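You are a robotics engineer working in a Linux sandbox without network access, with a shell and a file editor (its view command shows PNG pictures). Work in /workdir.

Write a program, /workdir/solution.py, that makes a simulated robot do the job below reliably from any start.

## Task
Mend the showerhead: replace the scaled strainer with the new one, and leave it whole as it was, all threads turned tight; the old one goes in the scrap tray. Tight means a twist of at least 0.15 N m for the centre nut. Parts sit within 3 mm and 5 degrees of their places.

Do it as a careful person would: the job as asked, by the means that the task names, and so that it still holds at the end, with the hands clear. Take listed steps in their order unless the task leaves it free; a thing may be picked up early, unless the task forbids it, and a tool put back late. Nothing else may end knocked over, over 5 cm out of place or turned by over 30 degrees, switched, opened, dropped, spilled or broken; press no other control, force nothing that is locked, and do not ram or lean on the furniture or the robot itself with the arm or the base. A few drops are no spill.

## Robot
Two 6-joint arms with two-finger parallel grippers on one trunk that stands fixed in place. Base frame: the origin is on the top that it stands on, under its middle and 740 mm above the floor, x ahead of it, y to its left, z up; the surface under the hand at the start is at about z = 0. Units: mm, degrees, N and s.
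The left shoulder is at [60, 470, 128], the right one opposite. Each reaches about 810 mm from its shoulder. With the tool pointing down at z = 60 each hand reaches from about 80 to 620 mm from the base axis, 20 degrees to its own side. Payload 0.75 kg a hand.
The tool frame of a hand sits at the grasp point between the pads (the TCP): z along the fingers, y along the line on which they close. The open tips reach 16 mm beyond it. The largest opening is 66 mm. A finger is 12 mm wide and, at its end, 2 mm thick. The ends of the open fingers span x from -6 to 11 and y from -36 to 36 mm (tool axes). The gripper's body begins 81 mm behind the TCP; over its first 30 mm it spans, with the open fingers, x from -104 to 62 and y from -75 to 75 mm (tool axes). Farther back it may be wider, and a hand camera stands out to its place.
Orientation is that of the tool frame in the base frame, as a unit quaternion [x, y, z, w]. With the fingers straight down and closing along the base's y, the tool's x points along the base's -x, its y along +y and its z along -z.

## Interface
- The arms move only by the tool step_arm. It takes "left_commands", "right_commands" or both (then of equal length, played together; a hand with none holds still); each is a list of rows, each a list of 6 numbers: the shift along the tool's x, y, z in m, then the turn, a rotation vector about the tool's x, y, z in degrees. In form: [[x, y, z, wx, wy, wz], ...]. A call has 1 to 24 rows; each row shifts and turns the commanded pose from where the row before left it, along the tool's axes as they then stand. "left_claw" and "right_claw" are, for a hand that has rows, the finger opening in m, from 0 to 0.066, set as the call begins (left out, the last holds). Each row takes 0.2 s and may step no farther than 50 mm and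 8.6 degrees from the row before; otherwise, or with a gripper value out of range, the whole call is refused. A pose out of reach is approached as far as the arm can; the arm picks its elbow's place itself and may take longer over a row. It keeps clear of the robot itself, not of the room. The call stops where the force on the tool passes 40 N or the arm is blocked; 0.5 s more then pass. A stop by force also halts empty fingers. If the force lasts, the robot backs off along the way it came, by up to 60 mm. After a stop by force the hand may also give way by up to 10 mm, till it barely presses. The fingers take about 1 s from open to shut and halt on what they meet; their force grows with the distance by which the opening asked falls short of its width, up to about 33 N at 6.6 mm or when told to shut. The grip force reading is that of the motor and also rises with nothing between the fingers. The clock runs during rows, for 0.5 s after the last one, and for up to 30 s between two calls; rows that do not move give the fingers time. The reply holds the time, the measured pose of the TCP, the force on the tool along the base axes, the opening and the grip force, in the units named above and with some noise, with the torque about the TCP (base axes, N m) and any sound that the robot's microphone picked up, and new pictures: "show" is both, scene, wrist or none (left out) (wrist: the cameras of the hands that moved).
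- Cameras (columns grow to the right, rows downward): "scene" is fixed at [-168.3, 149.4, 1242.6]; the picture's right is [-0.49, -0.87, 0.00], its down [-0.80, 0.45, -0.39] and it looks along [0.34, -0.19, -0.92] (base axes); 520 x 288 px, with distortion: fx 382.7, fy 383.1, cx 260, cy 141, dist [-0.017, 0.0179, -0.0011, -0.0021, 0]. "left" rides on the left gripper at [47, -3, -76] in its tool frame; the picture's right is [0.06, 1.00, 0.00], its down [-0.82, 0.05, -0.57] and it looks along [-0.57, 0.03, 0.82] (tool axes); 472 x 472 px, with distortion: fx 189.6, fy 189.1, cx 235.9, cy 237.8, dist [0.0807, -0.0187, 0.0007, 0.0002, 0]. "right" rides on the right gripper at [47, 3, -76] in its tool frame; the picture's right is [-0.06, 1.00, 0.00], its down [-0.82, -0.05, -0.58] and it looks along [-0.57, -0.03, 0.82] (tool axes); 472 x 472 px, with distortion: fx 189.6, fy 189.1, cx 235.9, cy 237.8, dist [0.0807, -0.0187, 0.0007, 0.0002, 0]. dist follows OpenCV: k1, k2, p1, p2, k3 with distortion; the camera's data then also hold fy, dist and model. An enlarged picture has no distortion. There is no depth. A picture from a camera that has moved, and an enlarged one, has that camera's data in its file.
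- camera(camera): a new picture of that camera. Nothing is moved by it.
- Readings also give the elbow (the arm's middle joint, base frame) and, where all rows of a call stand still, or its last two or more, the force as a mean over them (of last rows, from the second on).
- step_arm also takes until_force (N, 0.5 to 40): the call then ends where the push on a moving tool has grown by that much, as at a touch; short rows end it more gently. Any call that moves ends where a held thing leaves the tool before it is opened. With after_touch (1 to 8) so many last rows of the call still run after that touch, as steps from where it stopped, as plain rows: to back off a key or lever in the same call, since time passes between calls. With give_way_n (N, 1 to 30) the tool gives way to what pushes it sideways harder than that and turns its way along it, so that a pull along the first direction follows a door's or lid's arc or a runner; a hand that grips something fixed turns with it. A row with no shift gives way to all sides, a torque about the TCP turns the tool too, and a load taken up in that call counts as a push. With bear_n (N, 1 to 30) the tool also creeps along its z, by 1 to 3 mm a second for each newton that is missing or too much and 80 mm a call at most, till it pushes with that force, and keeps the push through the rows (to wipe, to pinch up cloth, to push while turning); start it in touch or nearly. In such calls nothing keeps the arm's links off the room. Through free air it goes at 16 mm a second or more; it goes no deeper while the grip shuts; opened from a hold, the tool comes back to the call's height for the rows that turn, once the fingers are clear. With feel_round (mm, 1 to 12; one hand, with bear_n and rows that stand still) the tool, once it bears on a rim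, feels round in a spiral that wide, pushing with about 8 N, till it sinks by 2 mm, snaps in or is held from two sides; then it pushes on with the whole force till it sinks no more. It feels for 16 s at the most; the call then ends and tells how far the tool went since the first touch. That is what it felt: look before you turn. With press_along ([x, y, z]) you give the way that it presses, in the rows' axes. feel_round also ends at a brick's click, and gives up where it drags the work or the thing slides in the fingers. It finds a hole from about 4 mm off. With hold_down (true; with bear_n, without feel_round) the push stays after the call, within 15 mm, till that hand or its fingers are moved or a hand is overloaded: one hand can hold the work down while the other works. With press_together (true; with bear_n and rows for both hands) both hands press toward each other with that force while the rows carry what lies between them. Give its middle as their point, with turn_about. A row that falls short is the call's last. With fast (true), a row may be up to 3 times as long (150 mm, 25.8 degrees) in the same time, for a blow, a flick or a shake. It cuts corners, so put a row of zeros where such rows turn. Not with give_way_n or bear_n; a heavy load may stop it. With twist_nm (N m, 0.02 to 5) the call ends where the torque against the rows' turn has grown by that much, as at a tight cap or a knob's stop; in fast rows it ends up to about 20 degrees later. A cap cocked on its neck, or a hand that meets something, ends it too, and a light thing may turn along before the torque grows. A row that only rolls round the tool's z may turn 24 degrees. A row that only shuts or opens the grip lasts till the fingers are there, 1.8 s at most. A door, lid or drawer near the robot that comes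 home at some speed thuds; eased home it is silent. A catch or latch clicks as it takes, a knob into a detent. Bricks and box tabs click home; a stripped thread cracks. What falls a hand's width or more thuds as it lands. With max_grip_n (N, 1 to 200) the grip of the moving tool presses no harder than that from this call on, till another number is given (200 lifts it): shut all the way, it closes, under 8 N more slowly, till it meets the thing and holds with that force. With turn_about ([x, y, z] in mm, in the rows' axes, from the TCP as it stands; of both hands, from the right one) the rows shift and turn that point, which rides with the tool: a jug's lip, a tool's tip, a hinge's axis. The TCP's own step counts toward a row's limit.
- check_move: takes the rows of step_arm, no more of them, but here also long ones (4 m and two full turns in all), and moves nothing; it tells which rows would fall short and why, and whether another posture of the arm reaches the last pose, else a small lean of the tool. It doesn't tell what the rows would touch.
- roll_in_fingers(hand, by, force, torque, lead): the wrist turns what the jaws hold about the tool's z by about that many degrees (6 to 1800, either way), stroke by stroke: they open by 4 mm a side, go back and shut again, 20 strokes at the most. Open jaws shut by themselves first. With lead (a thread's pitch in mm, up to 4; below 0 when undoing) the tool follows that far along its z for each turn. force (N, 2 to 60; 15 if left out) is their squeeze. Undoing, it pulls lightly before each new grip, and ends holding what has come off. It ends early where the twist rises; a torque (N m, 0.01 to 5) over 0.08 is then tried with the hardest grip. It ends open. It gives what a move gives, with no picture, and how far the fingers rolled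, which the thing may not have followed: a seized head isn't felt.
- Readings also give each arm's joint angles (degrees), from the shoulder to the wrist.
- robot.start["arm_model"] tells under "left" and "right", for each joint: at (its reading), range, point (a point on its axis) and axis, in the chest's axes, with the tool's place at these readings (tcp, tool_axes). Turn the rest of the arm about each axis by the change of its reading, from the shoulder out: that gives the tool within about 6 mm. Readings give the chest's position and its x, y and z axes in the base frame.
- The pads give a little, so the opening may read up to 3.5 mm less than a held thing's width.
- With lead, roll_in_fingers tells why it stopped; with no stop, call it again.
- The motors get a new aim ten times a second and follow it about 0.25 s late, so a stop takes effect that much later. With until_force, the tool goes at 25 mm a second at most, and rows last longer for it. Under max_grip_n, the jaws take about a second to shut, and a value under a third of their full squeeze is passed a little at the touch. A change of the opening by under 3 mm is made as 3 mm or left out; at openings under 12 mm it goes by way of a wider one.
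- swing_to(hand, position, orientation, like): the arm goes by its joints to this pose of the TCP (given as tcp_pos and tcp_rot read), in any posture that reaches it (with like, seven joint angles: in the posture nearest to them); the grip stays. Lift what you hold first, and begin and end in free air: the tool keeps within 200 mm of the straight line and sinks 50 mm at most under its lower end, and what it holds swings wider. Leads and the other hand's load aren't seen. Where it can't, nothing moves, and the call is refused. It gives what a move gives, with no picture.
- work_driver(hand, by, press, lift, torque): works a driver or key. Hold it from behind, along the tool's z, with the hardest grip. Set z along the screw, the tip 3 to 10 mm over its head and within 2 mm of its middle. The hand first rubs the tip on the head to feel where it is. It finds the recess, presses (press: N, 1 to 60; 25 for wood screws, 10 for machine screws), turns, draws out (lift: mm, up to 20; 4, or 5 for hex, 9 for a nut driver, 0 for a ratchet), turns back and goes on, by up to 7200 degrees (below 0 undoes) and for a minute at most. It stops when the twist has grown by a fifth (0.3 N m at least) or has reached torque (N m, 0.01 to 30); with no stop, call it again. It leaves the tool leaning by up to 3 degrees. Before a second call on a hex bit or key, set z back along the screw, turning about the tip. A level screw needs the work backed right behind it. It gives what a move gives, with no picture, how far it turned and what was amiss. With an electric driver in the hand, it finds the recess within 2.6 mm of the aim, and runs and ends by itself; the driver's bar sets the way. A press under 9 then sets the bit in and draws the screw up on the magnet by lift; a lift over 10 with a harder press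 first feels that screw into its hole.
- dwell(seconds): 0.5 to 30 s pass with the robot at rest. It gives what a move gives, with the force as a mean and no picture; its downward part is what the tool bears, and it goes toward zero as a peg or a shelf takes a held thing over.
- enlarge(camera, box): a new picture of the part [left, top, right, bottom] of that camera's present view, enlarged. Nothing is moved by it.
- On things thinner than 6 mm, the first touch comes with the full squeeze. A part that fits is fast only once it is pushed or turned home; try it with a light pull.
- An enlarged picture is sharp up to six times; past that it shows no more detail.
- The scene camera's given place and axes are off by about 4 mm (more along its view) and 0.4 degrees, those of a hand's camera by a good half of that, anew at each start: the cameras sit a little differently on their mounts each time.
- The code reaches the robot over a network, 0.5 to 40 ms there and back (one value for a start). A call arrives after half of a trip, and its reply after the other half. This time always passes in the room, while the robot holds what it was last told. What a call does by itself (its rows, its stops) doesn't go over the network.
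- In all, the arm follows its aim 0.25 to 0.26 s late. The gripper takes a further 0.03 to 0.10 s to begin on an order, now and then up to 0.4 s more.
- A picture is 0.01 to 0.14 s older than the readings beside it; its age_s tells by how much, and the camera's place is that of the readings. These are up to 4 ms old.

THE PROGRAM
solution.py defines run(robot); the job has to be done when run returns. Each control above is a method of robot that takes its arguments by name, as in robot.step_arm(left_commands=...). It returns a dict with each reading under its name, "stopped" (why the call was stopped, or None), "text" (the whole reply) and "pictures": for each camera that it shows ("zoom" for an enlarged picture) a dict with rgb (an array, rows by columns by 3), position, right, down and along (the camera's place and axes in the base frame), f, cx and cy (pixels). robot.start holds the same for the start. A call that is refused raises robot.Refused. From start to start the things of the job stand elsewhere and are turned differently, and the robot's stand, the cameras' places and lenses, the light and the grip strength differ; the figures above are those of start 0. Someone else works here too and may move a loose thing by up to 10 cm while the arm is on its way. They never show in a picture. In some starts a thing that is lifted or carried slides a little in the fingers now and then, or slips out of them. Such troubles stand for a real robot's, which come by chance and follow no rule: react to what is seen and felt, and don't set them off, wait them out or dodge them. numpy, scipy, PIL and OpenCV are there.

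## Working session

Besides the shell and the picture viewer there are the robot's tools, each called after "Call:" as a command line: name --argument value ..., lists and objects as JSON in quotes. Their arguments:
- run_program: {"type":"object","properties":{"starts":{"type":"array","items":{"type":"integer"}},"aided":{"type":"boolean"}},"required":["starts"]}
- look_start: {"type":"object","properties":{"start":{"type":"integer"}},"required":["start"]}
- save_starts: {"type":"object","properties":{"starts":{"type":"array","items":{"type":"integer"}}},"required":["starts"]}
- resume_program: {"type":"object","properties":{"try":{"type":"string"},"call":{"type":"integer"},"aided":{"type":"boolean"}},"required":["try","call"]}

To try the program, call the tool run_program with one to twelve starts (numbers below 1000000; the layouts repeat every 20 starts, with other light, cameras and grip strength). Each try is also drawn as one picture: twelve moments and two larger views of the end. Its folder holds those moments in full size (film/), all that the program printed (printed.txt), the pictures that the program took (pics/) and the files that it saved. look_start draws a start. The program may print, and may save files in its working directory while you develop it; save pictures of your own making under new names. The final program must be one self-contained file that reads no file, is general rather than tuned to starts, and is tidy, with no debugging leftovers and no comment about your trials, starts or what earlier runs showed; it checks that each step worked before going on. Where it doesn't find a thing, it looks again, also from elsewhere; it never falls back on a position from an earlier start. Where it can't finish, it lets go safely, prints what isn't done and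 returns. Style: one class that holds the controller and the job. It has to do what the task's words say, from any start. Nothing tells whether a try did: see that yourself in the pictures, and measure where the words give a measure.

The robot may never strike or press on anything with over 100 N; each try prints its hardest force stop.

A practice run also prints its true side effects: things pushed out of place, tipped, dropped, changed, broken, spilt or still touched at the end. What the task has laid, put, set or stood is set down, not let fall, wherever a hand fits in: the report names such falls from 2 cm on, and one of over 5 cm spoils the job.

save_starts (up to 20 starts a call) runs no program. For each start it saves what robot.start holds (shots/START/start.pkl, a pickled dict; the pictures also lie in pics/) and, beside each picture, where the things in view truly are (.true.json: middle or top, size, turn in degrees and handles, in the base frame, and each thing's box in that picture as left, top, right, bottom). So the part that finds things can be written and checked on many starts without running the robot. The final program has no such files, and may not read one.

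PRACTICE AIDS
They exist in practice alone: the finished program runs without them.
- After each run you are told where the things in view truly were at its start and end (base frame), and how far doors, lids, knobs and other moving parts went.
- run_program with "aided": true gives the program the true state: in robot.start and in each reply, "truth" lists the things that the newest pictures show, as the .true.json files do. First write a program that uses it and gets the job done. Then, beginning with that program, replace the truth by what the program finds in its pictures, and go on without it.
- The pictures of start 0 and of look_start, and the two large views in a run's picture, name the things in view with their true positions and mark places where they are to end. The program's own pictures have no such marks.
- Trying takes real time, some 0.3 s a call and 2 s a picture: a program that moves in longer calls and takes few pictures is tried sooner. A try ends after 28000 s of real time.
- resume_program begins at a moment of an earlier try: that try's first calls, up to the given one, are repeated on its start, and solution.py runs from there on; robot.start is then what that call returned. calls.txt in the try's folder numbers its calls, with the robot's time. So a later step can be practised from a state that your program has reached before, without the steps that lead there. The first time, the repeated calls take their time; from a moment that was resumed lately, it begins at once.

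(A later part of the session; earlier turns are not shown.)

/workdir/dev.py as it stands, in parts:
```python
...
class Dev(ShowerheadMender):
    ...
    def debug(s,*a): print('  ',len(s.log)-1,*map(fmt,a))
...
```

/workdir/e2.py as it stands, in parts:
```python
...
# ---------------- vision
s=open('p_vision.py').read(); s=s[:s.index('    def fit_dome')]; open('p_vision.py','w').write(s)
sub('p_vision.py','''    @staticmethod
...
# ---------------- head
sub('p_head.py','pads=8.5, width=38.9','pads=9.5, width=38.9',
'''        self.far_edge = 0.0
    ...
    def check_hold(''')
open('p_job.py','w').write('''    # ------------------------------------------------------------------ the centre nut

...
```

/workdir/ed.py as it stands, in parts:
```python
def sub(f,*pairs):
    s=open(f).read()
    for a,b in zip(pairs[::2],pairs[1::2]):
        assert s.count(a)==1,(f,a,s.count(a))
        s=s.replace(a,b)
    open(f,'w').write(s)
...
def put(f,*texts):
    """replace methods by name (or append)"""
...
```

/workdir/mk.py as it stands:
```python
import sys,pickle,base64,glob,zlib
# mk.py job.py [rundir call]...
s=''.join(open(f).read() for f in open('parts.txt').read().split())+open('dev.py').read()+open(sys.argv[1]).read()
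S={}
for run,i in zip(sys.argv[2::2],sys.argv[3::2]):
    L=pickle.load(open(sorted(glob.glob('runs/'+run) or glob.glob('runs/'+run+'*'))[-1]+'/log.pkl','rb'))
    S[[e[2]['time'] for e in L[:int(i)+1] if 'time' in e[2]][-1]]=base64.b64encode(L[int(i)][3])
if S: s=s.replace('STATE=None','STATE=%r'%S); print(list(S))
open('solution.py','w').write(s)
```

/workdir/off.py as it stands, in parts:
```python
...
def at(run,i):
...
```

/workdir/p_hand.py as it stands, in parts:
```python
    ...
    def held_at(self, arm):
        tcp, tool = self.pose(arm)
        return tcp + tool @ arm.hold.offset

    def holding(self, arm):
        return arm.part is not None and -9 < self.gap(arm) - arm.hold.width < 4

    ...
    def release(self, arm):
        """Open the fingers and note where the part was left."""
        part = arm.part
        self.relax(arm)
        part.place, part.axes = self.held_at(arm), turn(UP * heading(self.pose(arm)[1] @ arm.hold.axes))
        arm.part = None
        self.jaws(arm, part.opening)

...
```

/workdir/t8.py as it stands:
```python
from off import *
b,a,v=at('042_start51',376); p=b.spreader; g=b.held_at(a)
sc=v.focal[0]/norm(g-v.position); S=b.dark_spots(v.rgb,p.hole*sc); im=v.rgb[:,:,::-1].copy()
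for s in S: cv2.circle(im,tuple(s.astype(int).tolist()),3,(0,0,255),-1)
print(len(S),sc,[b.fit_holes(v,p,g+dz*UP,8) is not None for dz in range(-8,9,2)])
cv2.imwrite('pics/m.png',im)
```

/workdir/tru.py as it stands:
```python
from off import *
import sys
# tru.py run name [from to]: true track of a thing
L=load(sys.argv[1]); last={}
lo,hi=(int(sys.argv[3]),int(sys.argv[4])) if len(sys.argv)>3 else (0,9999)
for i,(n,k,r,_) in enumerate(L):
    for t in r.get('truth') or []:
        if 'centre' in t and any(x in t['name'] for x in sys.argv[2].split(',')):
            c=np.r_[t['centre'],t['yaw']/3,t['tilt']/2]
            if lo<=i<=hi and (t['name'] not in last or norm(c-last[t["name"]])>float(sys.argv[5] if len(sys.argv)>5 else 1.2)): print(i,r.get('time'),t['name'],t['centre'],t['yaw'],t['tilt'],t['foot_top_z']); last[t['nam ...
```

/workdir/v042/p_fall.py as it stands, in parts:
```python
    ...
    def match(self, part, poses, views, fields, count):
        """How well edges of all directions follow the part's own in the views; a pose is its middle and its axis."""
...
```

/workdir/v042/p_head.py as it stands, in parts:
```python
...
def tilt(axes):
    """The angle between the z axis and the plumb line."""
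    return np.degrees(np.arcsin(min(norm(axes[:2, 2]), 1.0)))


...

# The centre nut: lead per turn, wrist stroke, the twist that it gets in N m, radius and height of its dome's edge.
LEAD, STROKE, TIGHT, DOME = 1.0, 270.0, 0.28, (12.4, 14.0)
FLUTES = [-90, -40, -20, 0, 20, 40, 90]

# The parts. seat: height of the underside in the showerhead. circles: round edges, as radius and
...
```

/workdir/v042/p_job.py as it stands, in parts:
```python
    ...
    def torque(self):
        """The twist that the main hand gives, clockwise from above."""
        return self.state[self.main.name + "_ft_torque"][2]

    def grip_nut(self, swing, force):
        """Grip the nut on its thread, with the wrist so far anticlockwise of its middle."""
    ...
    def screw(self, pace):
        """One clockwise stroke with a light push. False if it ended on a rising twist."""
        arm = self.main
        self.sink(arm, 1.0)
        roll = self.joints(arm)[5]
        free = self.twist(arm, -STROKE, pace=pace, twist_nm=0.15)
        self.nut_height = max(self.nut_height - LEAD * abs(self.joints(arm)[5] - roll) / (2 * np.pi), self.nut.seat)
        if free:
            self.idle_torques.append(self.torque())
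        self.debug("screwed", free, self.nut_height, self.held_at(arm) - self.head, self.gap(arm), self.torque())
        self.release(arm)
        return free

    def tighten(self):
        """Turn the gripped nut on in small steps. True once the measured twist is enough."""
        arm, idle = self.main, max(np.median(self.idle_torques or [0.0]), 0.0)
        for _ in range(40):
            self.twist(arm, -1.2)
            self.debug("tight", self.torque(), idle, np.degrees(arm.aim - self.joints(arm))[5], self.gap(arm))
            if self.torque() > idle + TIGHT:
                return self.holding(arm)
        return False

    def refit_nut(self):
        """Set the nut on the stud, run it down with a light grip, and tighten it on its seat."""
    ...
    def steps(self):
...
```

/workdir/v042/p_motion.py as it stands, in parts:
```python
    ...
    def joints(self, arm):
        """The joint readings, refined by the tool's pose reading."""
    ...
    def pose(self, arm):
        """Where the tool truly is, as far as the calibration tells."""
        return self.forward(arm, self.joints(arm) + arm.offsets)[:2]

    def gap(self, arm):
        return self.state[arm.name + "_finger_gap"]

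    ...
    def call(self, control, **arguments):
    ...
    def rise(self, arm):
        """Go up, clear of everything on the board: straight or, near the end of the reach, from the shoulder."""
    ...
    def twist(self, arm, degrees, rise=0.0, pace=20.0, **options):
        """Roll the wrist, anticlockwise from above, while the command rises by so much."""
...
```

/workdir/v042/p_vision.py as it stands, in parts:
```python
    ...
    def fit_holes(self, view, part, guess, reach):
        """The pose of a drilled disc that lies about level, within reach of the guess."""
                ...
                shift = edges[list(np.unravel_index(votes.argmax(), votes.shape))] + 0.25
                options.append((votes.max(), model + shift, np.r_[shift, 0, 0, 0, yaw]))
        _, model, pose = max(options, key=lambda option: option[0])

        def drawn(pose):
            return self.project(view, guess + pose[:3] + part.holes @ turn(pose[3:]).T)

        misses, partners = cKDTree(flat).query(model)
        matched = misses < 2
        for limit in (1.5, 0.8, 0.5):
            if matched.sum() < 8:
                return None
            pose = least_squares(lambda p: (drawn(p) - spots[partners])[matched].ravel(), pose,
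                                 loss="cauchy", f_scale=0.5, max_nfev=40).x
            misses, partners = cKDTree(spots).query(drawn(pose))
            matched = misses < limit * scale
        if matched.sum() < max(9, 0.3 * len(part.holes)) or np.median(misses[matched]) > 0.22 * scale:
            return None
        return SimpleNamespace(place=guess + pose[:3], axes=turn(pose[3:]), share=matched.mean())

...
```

View /workdir/pics/m.png

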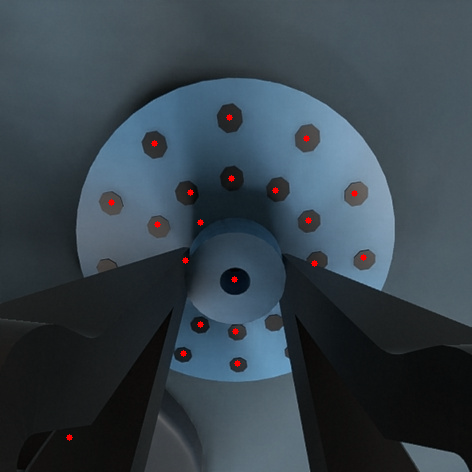

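```bash
cd /workdir && python3 - <<'E'
from ed import *
sub('p_vision.py','''        matched = misses < 2
        for limit in (1.5, 0.8, 0.5):''','''        matched, slack = misses < 2, scale * part.hole ** 0.5
        for limit in (1.5, 0.8, 0.5):''','matched = misses < limit * scale','matched = misses < limit * slack','> 0.22 * scale:','> 0.24 * slack:')
E
python3 t8.py; cat > t9.py <<'E'
from off import *
import re
for run in ('042_start51','042_start53','042_start56','042_start49'):
  for l in open('runs/'+run+'/out.txt'):
    m=re.match(r'\s+(\d+) hold (water|spray)',l)
    if m:
        b,a,v=at(run,int(m.group(1))); s=b.fit_holes(v,a.part,b.held_at(a),8); p,M=b.pose(a)
        if m.group(2)=='water' or not s: print(l.strip()[-52:],'|',s and (M.T@(s.place-p),round(tilt(s.axes),1),round(s.share,2)))
E
python3 t9.py | sed 's/np.float64//g; s/array//g'
```

```text
20 3.7123564622428358 [True, True, True, True, True, True, True, True, True]
  22.83] ([ 3.48 -0.38 21.4 ] [1.39 0.6  4.39] 0.54) | (([ 3.48, -0.37, 21.4 ]), (1.5), (0.54))
1.4 ] ([ 3.09 -0.09 21.55] [-0.19 -1.72 35.49] 0.50) | (([ 3.07, -0.08, 21.5 ]), (1.7), (0.5))
1.55] ([ 3.42  0.   21.32] [-1.52  1.15 95.  ] 0.50) | (([ 3.42,  0.  , 21.32]), (1.7), (0.58))
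376 hold water spreader [ 3.29  0.   21.9 ] None | (([ 3.36, -0.53, 21.75]), (1.2), (0.62))
1.9 ] ([ 3.79 -0.65 21.47] [ 0.57 -0.39 78.97] 0.58) | (([ 3.79, -0.66, 21.47]), (0.6), (0.58))
1.47] ([ 3.94 -0.55 21.93] [ 0.13  0.05 79.22] 0.58) | (([ 3.93, -0.55, 21.93]), (0.1), (0.58))
1.25] ([ 3.11 -0.15 21.62] [ 1.45 -0.44 78.98] 0.58) | (([ 3.12, -0.15, 21.62]), (1.4), (0.58))
1.62] ([ 3.09 -0.15 21.3 ] [-0.13  1.17 -4.07] 0.62) | (([ 3.1 , -0.14, 21.27]), (1.1), (0.67))
1.3 ] ([ 3.08 -0.21 21.11] [ 0.56 -0.2  -4.19] 0.67) | (([ 3.08, -0.2 , 21.1 ]), (0.6), (0.67))
  22.19] ([ 3.24  0.16 21.96] [1.38 0.58 0.55] 0.50) | (([ 3.34,  0.16, 22.32]), (2.7), (0.54))
1.96] ([ 3.08  0.06 21.94] [-1.09 -1.19 31.97] 0.46) | (([ 3.08,  0.06, 21.95]), (1.6), (0.54))
1.94] ([ 3.08  0.08 21.96] [-0.21 -0.08 32.03] 0.54) | (([ 3.07,  0.08, 21.97]), (0.2), (0.62))
1.46] ([ 2.69 -0.03 21.16] [ 0.31 -0.6  32.28] 0.54) | (([ 2.68, -0.03, 21.17]), (0.7), (0.62))
3 21.16] ([ 3.03  0.02 21.39] [2.53 1.72 0.59] 0.50) | (([ 3.03,  0.01, 21.4 ]), (3.1), (0.5))
2 21.39] ([ 3.33  0.03 21.93] [1.57 0.05 0.87] 0.46) | (([ 3.33,  0.03, 21.92]), (1.5), (0.5))
2.25] ([ 2.92  0.21 22.54] [-1.73  0.66 -2.71] 0.54) | (([ 2.92,  0.21, 22.54]), (1.9), (0.54))
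2.54] ([ 2.96  0.13 21.79] [ 1.25  0.4  27.19] 0.58) | (([ 2.96,  0.14, 21.79]), (1.3), (0.58))
1.79] ([ 3.01  0.14 22.15] [ 0.24 -0.26 27.5 ] 0.58) | (([ 3.01,  0.15, 22.15]), (0.4), (0.58))
2.18] ([ 4.34  0.02 21.47] [-0.56  0.72 27.54] 0.58) | (([ 4.34,  0.02, 21.47]), (0.9), (0.58))
1.47] ([ 4.32  0.32 22.11] [-1.47  0.36 -1.06] 0.54) | (([ 4.31,  0.33, 22.07]), (1.4), (0.58))
2.11] ([ 4.53 -0.19 22.11] [-0.63 -0.23 -1.22] 0.54) | (([ 4.53, -0.19, 22.09]), (0.6), (0.58))
0.96] ([ 4.12 -0.08 20.6 ] [ 0.53  0.17 -0.25] 0.67) | (([ 4.11, -0.08, 20.59]), (0.5), (0.67))
0.6 ] ([ 3.69  0.15 20.87] [ 0.15 -0.12 24.92] 0.58) | (([ 3.68,  0.15, 20.86]), (0.2), (0.58))
0.87] ([ 3.93  0.21 20.6 ] [-0.36  0.06 24.89] 0.58) | (([ 3.92,  0.21, 20.59]), (0.4), (0.58))
0.16] ([ 2.79 -0.07 19.52] [ 0.76 -0.16 24.82] 0.54) | (([ 2.79, -0.07, 19.52]), (0.8), (0.54))
9.52] ([ 2.66  0.05 19.28] [-0.52  0.32  0.23] 0.54) | (([ 2.66,  0.04, 19.29]), (0.6), (0.54))
5 19.28] ([ 2.5  -0.22 19.25] [0.21 0.07 0.13] 0.58) | (([ 2.49, -0.23, 19.25]), (0.2), (0.58))
```

```bash
cd /workdir && cat > jtq.py <<'E'
def job(b):
    def yaw():
        r=b.call('camera',camera=b.main.name)
        return [t['yaw'] for t in r['truth'] if t['name']=='centre nut'][:1]
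    b.grip_nut(0,33)
    for sign,n in ((-1,11),(1,38)):
        o=[]
        for i in range(n):
            b.twist(b.main,sign*1.0); o.append('%.2f'%b.torque()+(str(yaw()) if i%2==0 else ''))
            if b.torque()>.3: break
        print(sign,' '.join(o),file=REAL)
    b.release(b.main); b.rise(b.main); print('end')
E
python3 mk.py jtq.py 042_start53 546 042_start53 59; grep tight runs/042_start53/out.txt; for r in runs/042*; do grep " tight" $r/out.txt | tail -1; done
```

```text
[850.2, 118.0]
   540 tight -0.04 0.01 -0.17 24.60
   541 tight 0.00 0.01 -0.31 24.40
   542 tight 0.20 0.01 -0.70 24.40
   543 tight 0.28 0.01 -1.29 24.40
   544 tight 0.30 0.01 -1.40 24.40
   582 tight 0.35 0.07 -1.71 25.20
   656 tight 0.33 0.04 -1.67 24.50
   597 tight 0.37 0.05 -1.82 24.40
   652 tight 0.37 0.06 -1.69 25.40
   576 tight 0.37 0.08 -1.69 24.20
   544 tight 0.30 0.01 -1.40 24.40
   551 tight 0.35 0.06 -1.78 24.50
   578 tight 0.35 0.04 1.39 24.40
   577 tight 0.33 0.03 1.00 25.10
   583 tight 0.33 0.04 -1.49 24.30
```

Call:
resume_program --try "042_start53" --call 546 --aided true

```text
start 53: the program ran to its end; ended at 907 s after 81 calls; force stops 0; side effects: none; picture: runs/043_start53/film.png
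truly, at the start (base frame, mm): new strainer middle [440.0, 136.0, 18.0], turned -94.0 degrees; spray plate middle [315.0, 110.0, 97.0], turned -90.0 degrees; centre nut middle [315.0, 110.0, 112.0], turned -90.0 degrees; scrap tray top [395.0, -90.0, 15.0], turned -90.0 degrees; showerhead middle [315.0, 110.0, 63.0], turned -90.0 degrees; scrap tray middle [395.0, -90.0, 24.0], turned -90.0 degrees; showerhead work board middle [325.0, 110.0, 6.0], turned -90.0 degrees; showerhead leaflet middle [594.0, 113.0, 133.0], turned -89.0 degrees
truly, at the end (base frame, mm): spray plate middle [318.0, 111.0, 97.0], turned -91.0 degrees; centre nut middle [317.0, 110.0, 113.0], turned -141.0 degrees; scaled strainer middle [393.0, -89.0, 22.0], turned -145.0 degrees; scrap tray top [396.0, -79.0, 15.0], turned -89.0 degrees; showerhead middle [317.0, 110.0, 63.0], turned -92.0 degrees; showerhead work board middle [325.0, 109.0, 6.0], turned -90.0 degrees; scrap tray middle [396.0, -79.0, 24.0], turned -89.0 degrees; showerhead leaflet middle [594.0, 113.0, 133.0], turned -89.0 degrees
-1 -0.06[-174.0] -0.03 0.04[-174.0] 0.14 0.19[-174.0] 0.29 0.27[-175.0] 0.27 0.31[-177.0]
1 0.12[-177.0] -0.08 -0.25[-177.0] -0.32 -0.24[-174.0] -0.25 -0.22[-173.0] -0.23 -0.22[-170.0] -0.20 -0.17[-168.0] -0.13 -0.15[-166.0] -0.14 -0.16[-164.0] -0.14 -0.12[-162.0] -0.14 -0.10[-159.0] -0.06 -0.11[-158.0] -0.09 -0.12[-156.0] -0.13 -0.07[-154.0] -0.10 -0.11[-152.0] -0.10 -0.11[-150.0] -0.14 -0.07[-148.0] -0.10 -0.10[-146.0] -0.05 -0.10[-144.0] -0.09 -0.09[-142.0] -0.05
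end
```

Call:
resume_program --try "042_start53" --call 59 --aided true

```text
start 53: the program ran to its end; ended at 185 s after 89 calls; force stops 0; side effects: none; picture: runs/044_start53/film.png
truly, at the start (base frame, mm): new strainer middle [440.0, 136.0, 18.0], turned -94.0 degrees; spray plate middle [315.0, 110.0, 97.0], turned -90.0 degrees; centre nut middle [315.0, 110.0, 112.0], turned -90.0 degrees; scrap tray top [395.0, -90.0, 15.0], turned -90.0 degrees; showerhead middle [315.0, 110.0, 63.0], turned -90.0 degrees; scrap tray middle [395.0, -90.0, 24.0], turned -90.0 degrees; showerhead work board middle [325.0, 110.0, 6.0], turned -90.0 degrees; showerhead leaflet middle [594.0, 113.0, 133.0], turned -89.0 degrees
truly, at the end (base frame, mm): new strainer middle [440.0, 136.0, 18.0], turned -94.0 degrees; spray plate middle [315.0, 110.0, 97.0], turned -89.0 degrees; centre nut middle [315.0, 110.0, 113.0], turned -53.0 degrees; scrap tray top [395.0, -90.0, 15.0], turned -90.0 degrees; showerhead middle [315.0, 110.0, 63.0], turned -90.0 degrees; showerhead work board middle [325.0, 110.0, 6.0], turned -90.0 degrees; scrap tray middle [395.0, -90.0, 24.0], turned -90.0 degrees; showerhead leaflet middle [594.0, 113.0, 133.0], turned -89.0 degrees
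-1 0.01[-90.0] 0.07 0.07[-90.0] 0.03 0.05[-90.0] -0.04 0.01[-90.0] 0.04 0.08[-90.0] 0.09 0.20[-90.0]
1 -0.04[-90.0] -0.26 -0.28[-90.0] -0.27 -0.26[-87.0] -0.29 -0.26[-85.0] -0.23 -0.22[-83.0] -0.14 -0.13[-81.0] -0.09 -0.13[-79.0] -0.07 -0.16[-77.0] -0.06 -0.09[-75.0] -0.07 -0.07[-73.0] -0.15 -0.08[-71.0] -0.08 -0.08[-68.0] -0.07 -0.05[-66.0] -0.11 -0.08[-64.0] -0.02 -0.08[-62.0] -0.04 -0.06[-60.0] -0.04 -0.09[-59.0] -0.03 -0.02[-56.0] -0.08 -0.01[-54.0] -0.10
end
```

```bash
cd /workdir && for r in runs/042* runs/038* runs/025* runs/029*; do grep " tight" $r/out.txt | grep -v "Not done" | awk '{printf "%.2f ", $3-$4} END{print ""}'; done | grep .
```

```text
0.14 0.17 0.11 0.09 0.20 0.19 0.16 0.22 0.23 0.23 0.28 
-0.02 0.04 0.13 0.18 0.25 0.24 0.29 
0.00 0.01 0.19 0.20 0.22 0.28 0.28 0.32 
0.20 0.23 0.20 0.25 0.24 0.31 
-0.06 0.01 0.03 0.09 0.17 0.21 0.20 0.24 0.29 
-0.05 -0.01 0.19 0.27 0.29 
0.14 0.21 0.23 0.21 0.26 0.21 0.29 
0.07 0.09 0.16 0.21 0.26 0.24 0.28 0.31 
0.21 -0.04 0.23 0.30 
-0.02 0.08 0.04 0.10 0.14 0.17 0.25 0.29 
0.12 0.19 0.21 0.23 0.26 0.28 0.26 0.31 
0.19 0.24 0.25 0.27 0.24 0.31 
0.18 0.21 0.16 0.24 0.18 0.25 0.25 0.30 
0.09 0.08 0.04 0.04 -0.02 -0.10 -0.07 0.01 0.00 0.10 0.18 0.24 0.26 0.25 0.32 
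0.00 0.02 0.16 0.23 0.24 0.23 0.23 0.27 0.31 
0.16 0.14 0.24 0.27 0.23 0.25 0.24 0.19 0.17 0.14 0.22 0.26 0.31 
-0.03 0.02 0.00 -0.02 0.17 0.21 0.21 0.23 0.22 0.34 
0.11 0.09 0.17 0.17 0.20 0.23 0.25 0.25 0.26 0.30 
0.16 0.12 0.12 0.12 0.12 0.06 0.06 0.08 0.00 -0.10 -0.07 0.03 -0.01 0.10 0.15 0.22 0.23 0.25 0.22 0.30 
0.16 0.15 0.27 0.22 0.31 
0.07 0.14 0.15 0.12 0.16 0.15 0.17 0.23 0.13 0.17 0.27 0.25 0.17 0.23 0.24 0.26 0.29 
-0.15 -0.04 0.07 0.15 0.19 0.22 0.29 
0.18 0.20 0.20 0.26 0.26 0.28 0.34 
0.08 0.18 0.18 0.21 0.25 0.17 0.24 0.31 
0.18 0.23 0.22 0.27 0.29 
-0.05 0.02 -0.05 0.06 0.11 0.22 0.23 0.22 0.23 0.28 0.33 
0.21 0.24 0.31 
```

```bash
cd /workdir && python3 - <<'E'
from ed import *
put('p_job.py','''
    def tighten(self):
        """Turn the gripped nut on in small steps. True if the measured twist, less the wrist's friction, is enough."""
        arm, idle, twists = self.main, max(np.median(self.idle_torques or [0.0]), 0.0), [0.0, 0.0]
        while np.median(twists[-3:]) < SNUG and len(twists) < 30:
            self.twist(arm, -1.2)
            twists.append(self.torque() - idle)
            self.debug("tight", self.torque(), idle, np.degrees(arm.aim - self.joints(arm))[5], self.gap(arm))
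        print(f"The centre nut takes a twist of {np.median(twists[-3:]):.2f} N m.")
        return self.holding(arm) and np.median(twists[-3:]) > 1.4 * TIGHT
''')
sub('p_job.py','twist_nm=0.15','twist_nm=TIGHT')
sub('p_head.py','''# The centre nut: lead per turn, wrist stroke, the twist that it gets in N m, radius and height of its dome's edge.
LEAD, STROKE, TIGHT, DOME = 1.0, 270.0, 0.28, (12.4, 14.0)
FLUTES = [-90, -40, -20, 0, 20, 40, 90]
''','''# The centre nut: lead per turn, wrist stroke, radius and height of its dome's edge, and, in N m,
# the twist that counts as tight and the one that it is given.
LEAD, STROKE, DOME = 1.0, 270.0, (12.4, 14.0)
TIGHT, SNUG = 0.15, 0.27
''')
E
grep -n FLUTES p_*.py; python3 mk.py jall.py
```

```text
(no output)
```

Call:
run_program --starts '[58,59,60,61,62,63,64,65,66,67]' --aided true

```text
start 58: the program ran to its end; ended at 1094 s after 647 calls; force stops 0; side effects: none; picture: runs/045_start58/film.png
truly, at the start (base frame, mm): new strainer middle [417.0, 332.0, 18.0], turned 38.0 degrees; spray plate middle [265.0, 60.0, 97.0], turned -90.0 degrees; centre nut middle [265.0, 60.0, 112.0], turned -90.0 degrees; scrap tray top [345.0, -140.0, 15.0], turned -90.0 degrees; scrap tray middle [345.0, -140.0, 24.0], turned -90.0 degrees; showerhead middle [265.0, 60.0, 63.0], turned -90.0 degrees; showerhead work board middle [275.0, 60.0, 6.0], turned -90.0 degrees; showerhead leaflet middle [549.0, 77.0, 133.0], turned -89.0 degrees
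truly, at the end (base frame, mm): water spreader middle [265.0, 60.0, 83.0], turned -90.0 degrees; spray plate middle [264.0, 60.0, 97.0], turned -90.0 degrees; centre nut middle [265.0, 60.0, 112.0], turned 176.0 degrees; scaled strainer middle [343.0, -141.0, 22.0], turned 3.0 degrees; scrap tray top [345.0, -140.0, 15.0], turned -90.0 degrees; scrap tray middle [345.0, -140.0, 24.0], turned -90.0 degrees; showerhead middle [265.0, 60.0, 63.0], turned -90.0 degrees; showerhead work board middle [275.0, 60.0, 6.0], turned -90.0 degrees
218 remove set_down travel move glide follow : stopped in row 8 (left hand): the held thing left the tool; the commanded pose is now the measured one
284 remove locate salvage travel move : the left hand cannot reach [226. 138. 230.]
465 refit fetch take confirm : the spray plate is not where it was
The showerhead is mended.

start 59: the program ran to its end; ended at 1020 s after 643 calls; force stops 0; side effects: none; picture: runs/045_start59/film.png
truly, at the start (base frame, mm): new strainer middle [378.0, 190.0, 18.0], turned 93.0 degrees; spray plate middle [365.0, -40.0, 97.0], turned -90.0 degrees; centre nut middle [365.0, -40.0, 112.0], turned -90.0 degrees; scrap tray top [445.0, -240.0, 15.0], turned -90.0 degrees; scrap tray middle [445.0, -240.0, 24.0], turned -90.0 degrees; showerhead middle [365.0, -40.0, 63.0], turned -90.0 degrees; showerhead work board middle [375.0, -40.0, 6.0], turned -90.0 degrees; showerhead leaflet middle [645.0, -40.0, 133.0], turned -90.0 degrees
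truly, at the end (base frame, mm): water spreader middle [365.0, -40.0, 83.0], turned -89.0 degrees; spray plate middle [364.0, -40.0, 97.0], turned -91.0 degrees; centre nut middle [365.0, -40.0, 112.0], turned 160.0 degrees; scaled strainer middle [445.0, -240.0, 22.0], turned -144.0 degrees; scrap tray top [445.0, -240.0, 15.0], turned -90.0 degrees; scrap tray middle [445.0, -240.0, 24.0], turned -90.0 degrees
418 refit slip_on travel rise glide follow : stopped in row 12 (right hand): the held thing left the tool; the commanded pose is now the measured one
The showerhead is mended.

start 60: the program ran to its end; ended at 907 s after 582 calls; force stops 0; side effects: none; picture: runs/045_start60/film.png
truly, at the start (base frame, mm): new strainer middle [292.0, 85.0, 18.0], turned 152.0 degrees; spray plate middle [265.0, -40.0, 97.0], turned -90.0 degrees; centre nut middle [265.0, -40.0, 112.0], turned -90.0 degrees; scrap tray top [345.0, -240.0, 15.0], turned -90.0 degrees; scrap tray middle [345.0, -240.0, 24.0], turned -90.0 degrees; showerhead middle [265.0, -40.0, 63.0], turned -90.0 degrees; showerhead leaflet middle [539.0, -29.0, 133.0], turned -90.0 degrees; showerhead work board middle [275.0, -40.0, 6.0], turned -90.0 degrees
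truly, at the end (base frame, mm): new strainer middle [265.0, -40.0, 70.0], turned -9.0 degrees; spray plate middle [265.0, -40.0, 97.0], turned -91.0 degrees; centre nut middle [265.0, -40.0, 112.0], turned 93.0 degrees; scaled strainer middle [342.0, -241.0, 22.0], turned -131.0 degrees; scrap tray top [345.0, -240.0, 15.0], turned -90.0 degrees; scrap tray middle [345.0, -240.0, 24.0], turned -90.0 degrees
The showerhead is mended.

start 61: the program ran to its end; ended at 1037 s after 645 calls; force stops 0; side effects: none; picture: runs/045_start61/film.png
truly, at the start (base frame, mm): new strainer middle [344.0, 207.0, 18.0], turned -54.0 degrees; spray plate middle [315.0, 10.0, 97.0], turned -90.0 degrees; centre nut middle [315.0, 10.0, 112.0], turned -90.0 degrees; scrap tray top [395.0, -190.0, 15.0], turned -90.0 degrees; showerhead middle [315.0, 10.0, 63.0], turned -90.0 degrees; scrap tray middle [395.0, -190.0, 24.0], turned -90.0 degrees; showerhead work board middle [325.0, 10.0, 6.0], turned -90.0 degrees; showerhead leaflet middle [599.0, -3.0, 133.0], turned -89.0 degrees
truly, at the end (base frame, mm): new strainer middle [316.0, 10.0, 70.0], turned -66.0 degrees; water spreader middle [315.0, 10.0, 83.0], turned -90.0 degrees; spray plate middle [315.0, 9.0, 97.0], turned -90.0 degrees; centre nut middle [315.0, 10.0, 112.0], turned 180.0 degrees; scaled strainer middle [394.0, -191.0, 22.0], turned 28.0 degrees; scrap tray top [395.0, -190.0, 15.0], turned -90.0 degrees; scrap tray middle [395.0, -190.0, 24.0], turned -90.0 degrees
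The showerhead is mended.

start 62: the program ran to its end; ended at 1002 s after 639 calls; force stops 0; side effects: none; picture: runs/045_start62/film.png
truly, at the start (base frame, mm): new strainer middle [344.0, 132.0, 18.0], turned -56.0 degrees; spray plate middle [265.0, -40.0, 97.0], turned -90.0 degrees; centre nut middle [265.0, -40.0, 112.0], turned -90.0 degrees; scrap tray top [345.0, -240.0, 15.0], turned -90.0 degrees; scrap tray middle [345.0, -240.0, 24.0], turned -90.0 degrees; showerhead middle [265.0, -40.0, 63.0], turned -90.0 degrees; showerhead leaflet middle [547.0, 11.0, 133.0], turned -92.0 degrees; showerhead work board middle [275.0, -40.0, 6.0], turned -90.0 degrees
truly, at the end (base frame, mm): new strainer middle [265.0, -40.0, 70.0], turned 57.0 degrees; spray plate middle [265.0, -40.0, 97.0], turned -91.0 degrees; centre nut middle [265.0, -40.0, 112.0], turned 172.0 degrees; scaled strainer middle [342.0, -242.0, 22.0], turned -131.0 degrees; scrap tray top [345.0, -240.0, 15.0], turned -90.0 degrees; scrap tray middle [345.0, -240.0, 24.0], turned -90.0 degrees; showerhead middle [265.0, -40.0, 63.0], turned -90.0 degrees
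The showerhead is mended.

start 63: the program ran to its end; ended at 880 s after 577 calls; force stops 0; side effects: none; picture: runs/045_start63/film.png
truly, at the start (base frame, mm): new strainer middle [321.0, 81.0, 18.0], turned 136.0 degrees; spray plate middle [315.0, -40.0, 97.0], turned -90.0 degrees; centre nut middle [315.0, -40.0, 112.0], turned -90.0 degrees; scrap tray top [395.0, -240.0, 15.0], turned -90.0 degrees; scrap tray middle [395.0, -240.0, 24.0], turned -90.0 degrees; showerhead middle [315.0, -40.0, 63.0], turned -90.0 degrees; showerhead work board middle [325.0, -40.0, 6.0], turned -90.0 degrees; showerhead leaflet middle [600.0, -71.0, 133.0], turned -91.0 degrees
truly, at the end (base frame, mm): new strainer middle [315.0, -40.0, 70.0], turned -71.0 degrees; spray plate middle [315.0, -40.0, 97.0], turned -92.0 degrees; centre nut middle [315.0, -40.0, 112.0], turned 164.0 degrees; scaled strainer middle [392.0, -240.0, 22.0], turned -144.0 degrees; scrap tray top [395.0, -240.0, 15.0], turned -90.0 degrees; scrap tray middle [395.0, -240.0, 24.0], turned -90.0 degrees
The showerhead is mended.

start 64: the program ran to its end; ended at 882 s after 579 calls; force stops 0; side effects: none; picture: runs/045_start64/film.png
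truly, at the start (base frame, mm): new strainer middle [485.0, -4.0, 18.0], turned -71.0 degrees; spray plate middle [365.0, -40.0, 97.0], turned -90.0 degrees; centre nut middle [365.0, -40.0, 112.0], turned -90.0 degrees; scrap tray top [445.0, -240.0, 15.0], turned -90.0 degrees; scrap tray middle [445.0, -240.0, 24.0], turned -90.0 degrees; showerhead middle [365.0, -40.0, 63.0], turned -90.0 degrees; showerhead work board middle [375.0, -40.0, 6.0], turned -90.0 degrees; showerhead leaflet middle [647.0, -69.0, 133.0], turned -89.0 degrees
truly, at the end (base frame, mm): new strainer middle [365.0, -40.0, 70.0], turned -129.0 degrees; spray plate middle [366.0, -39.0, 97.0], turned -91.0 degrees; centre nut middle [365.0, -39.0, 112.0], turned 155.0 degrees; scaled strainer middle [442.0, -241.0, 22.0], turned -114.0 degrees; scrap tray top [445.0, -239.0, 15.0], turned -90.0 degrees; scrap tray middle [445.0, -239.0, 24.0], turned -90.0 degrees
The showerhead is mended.

start 65: the program ran to its end; ended at 857 s after 568 calls; force stops 0; side effects: none; picture: runs/045_start65/film.png
truly, at the start (base frame, mm): new strainer middle [346.0, 156.0, 18.0], turned -145.0 degrees; spray plate middle [315.0, -90.0, 97.0], turned -90.0 degrees; centre nut middle [315.0, -90.0, 112.0], turned -90.0 degrees; scrap tray top [395.0, -290.0, 15.0], turned -90.0 degrees; showerhead middle [315.0, -90.0, 63.0], turned -90.0 degrees; showerhead work board middle [325.0, -90.0, 6.0], turned -90.0 degrees; scrap tray middle [395.0, -290.0, 24.0], turned -90.0 degrees; showerhead leaflet middle [597.0, -85.0, 133.0], turned -91.0 degrees
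truly, at the end (base frame, mm): new strainer middle [314.0, -90.0, 70.0], turned -112.0 degrees; spray plate middle [315.0, -90.0, 97.0], turned -93.0 degrees; centre nut middle [315.0, -90.0, 112.0], turned 147.0 degrees; scaled strainer middle [394.0, -291.0, 22.0], turned -117.0 degrees; scrap tray top [395.0, -290.0, 15.0], turned -90.0 degrees; scrap tray middle [395.0, -290.0, 24.0], turned -90.0 degrees; showerhead middle [315.0, -90.0, 63.0], turned -90.0 degrees; showerhead work board middle [325.0, -90.0, 6.0], turned -90.0 degrees
The showerhead is mended.

start 66: the program ran to its end; ended at 934 s after 603 calls; force stops 0; side effects: none; picture: runs/045_start66/film.png
truly, at the start (base frame, mm): new strainer middle [384.0, 199.0, 18.0], turned -81.0 degrees; spray plate middle [265.0, -40.0, 97.0], turned -90.0 degrees; centre nut middle [265.0, -40.0, 112.0], turned -90.0 degrees; scrap tray top [345.0, -240.0, 15.0], turned -90.0 degrees; showerhead middle [265.0, -40.0, 63.0], turned -90.0 degrees; scrap tray middle [345.0, -240.0, 24.0], turned -90.0 degrees; showerhead work board middle [275.0, -40.0, 6.0], turned -90.0 degrees; showerhead leaflet middle [540.0, -56.0, 133.0], turned -89.0 degrees
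truly, at the end (base frame, mm): new strainer middle [265.0, -40.0, 70.0], turned 60.0 degrees; spray plate middle [265.0, -41.0, 97.0], turned -91.0 degrees; centre nut middle [265.0, -41.0, 112.0], turned 169.0 degrees; scaled strainer middle [343.0, -240.0, 22.0], turned -130.0 degrees; scrap tray top [345.0, -240.0, 15.0], turned -90.0 degrees; scrap tray middle [345.0, -240.0, 24.0], turned -90.0 degrees
The showerhead is mended.

start 67: the program ran to its end; ended at 992 s after 652 calls; force stops 0; side effects: none; picture: runs/045_start67/film.png
truly, at the start (base frame, mm): new strainer middle [344.0, 105.0, 18.0], turned -176.0 degrees; spray plate middle [365.0, 10.0, 97.0], turned -90.0 degrees; centre nut middle [365.0, 10.0, 112.0], turned -90.0 degrees; scrap tray top [445.0, -190.0, 15.0], turned -90.0 degrees; showerhead middle [365.0, 10.0, 63.0], turned -90.0 degrees; scrap tray middle [445.0, -190.0, 24.0], turned -90.0 degrees; showerhead work board middle [375.0, 10.0, 6.0], turned -90.0 degrees; showerhead leaflet middle [641.0, -10.0, 133.0], turned -89.0 degrees
truly, at the end (base frame, mm): new strainer middle [365.0, 9.0, 70.0], turned 48.0 degrees; water spreader middle [364.0, 9.0, 83.0], turned -86.0 degrees; spray plate middle [365.0, 9.0, 97.0], turned -88.0 degrees; centre nut middle [365.0, 10.0, 112.0], turned -178.0 degrees; scaled strainer middle [445.0, -193.0, 22.0], turned 20.0 degrees; scrap tray top [445.0, -190.0, 15.0], turned -90.0 degrees; scrap tray middle [445.0, -190.0, 24.0], turned -90.0 degrees
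The showerhead is mended.
```

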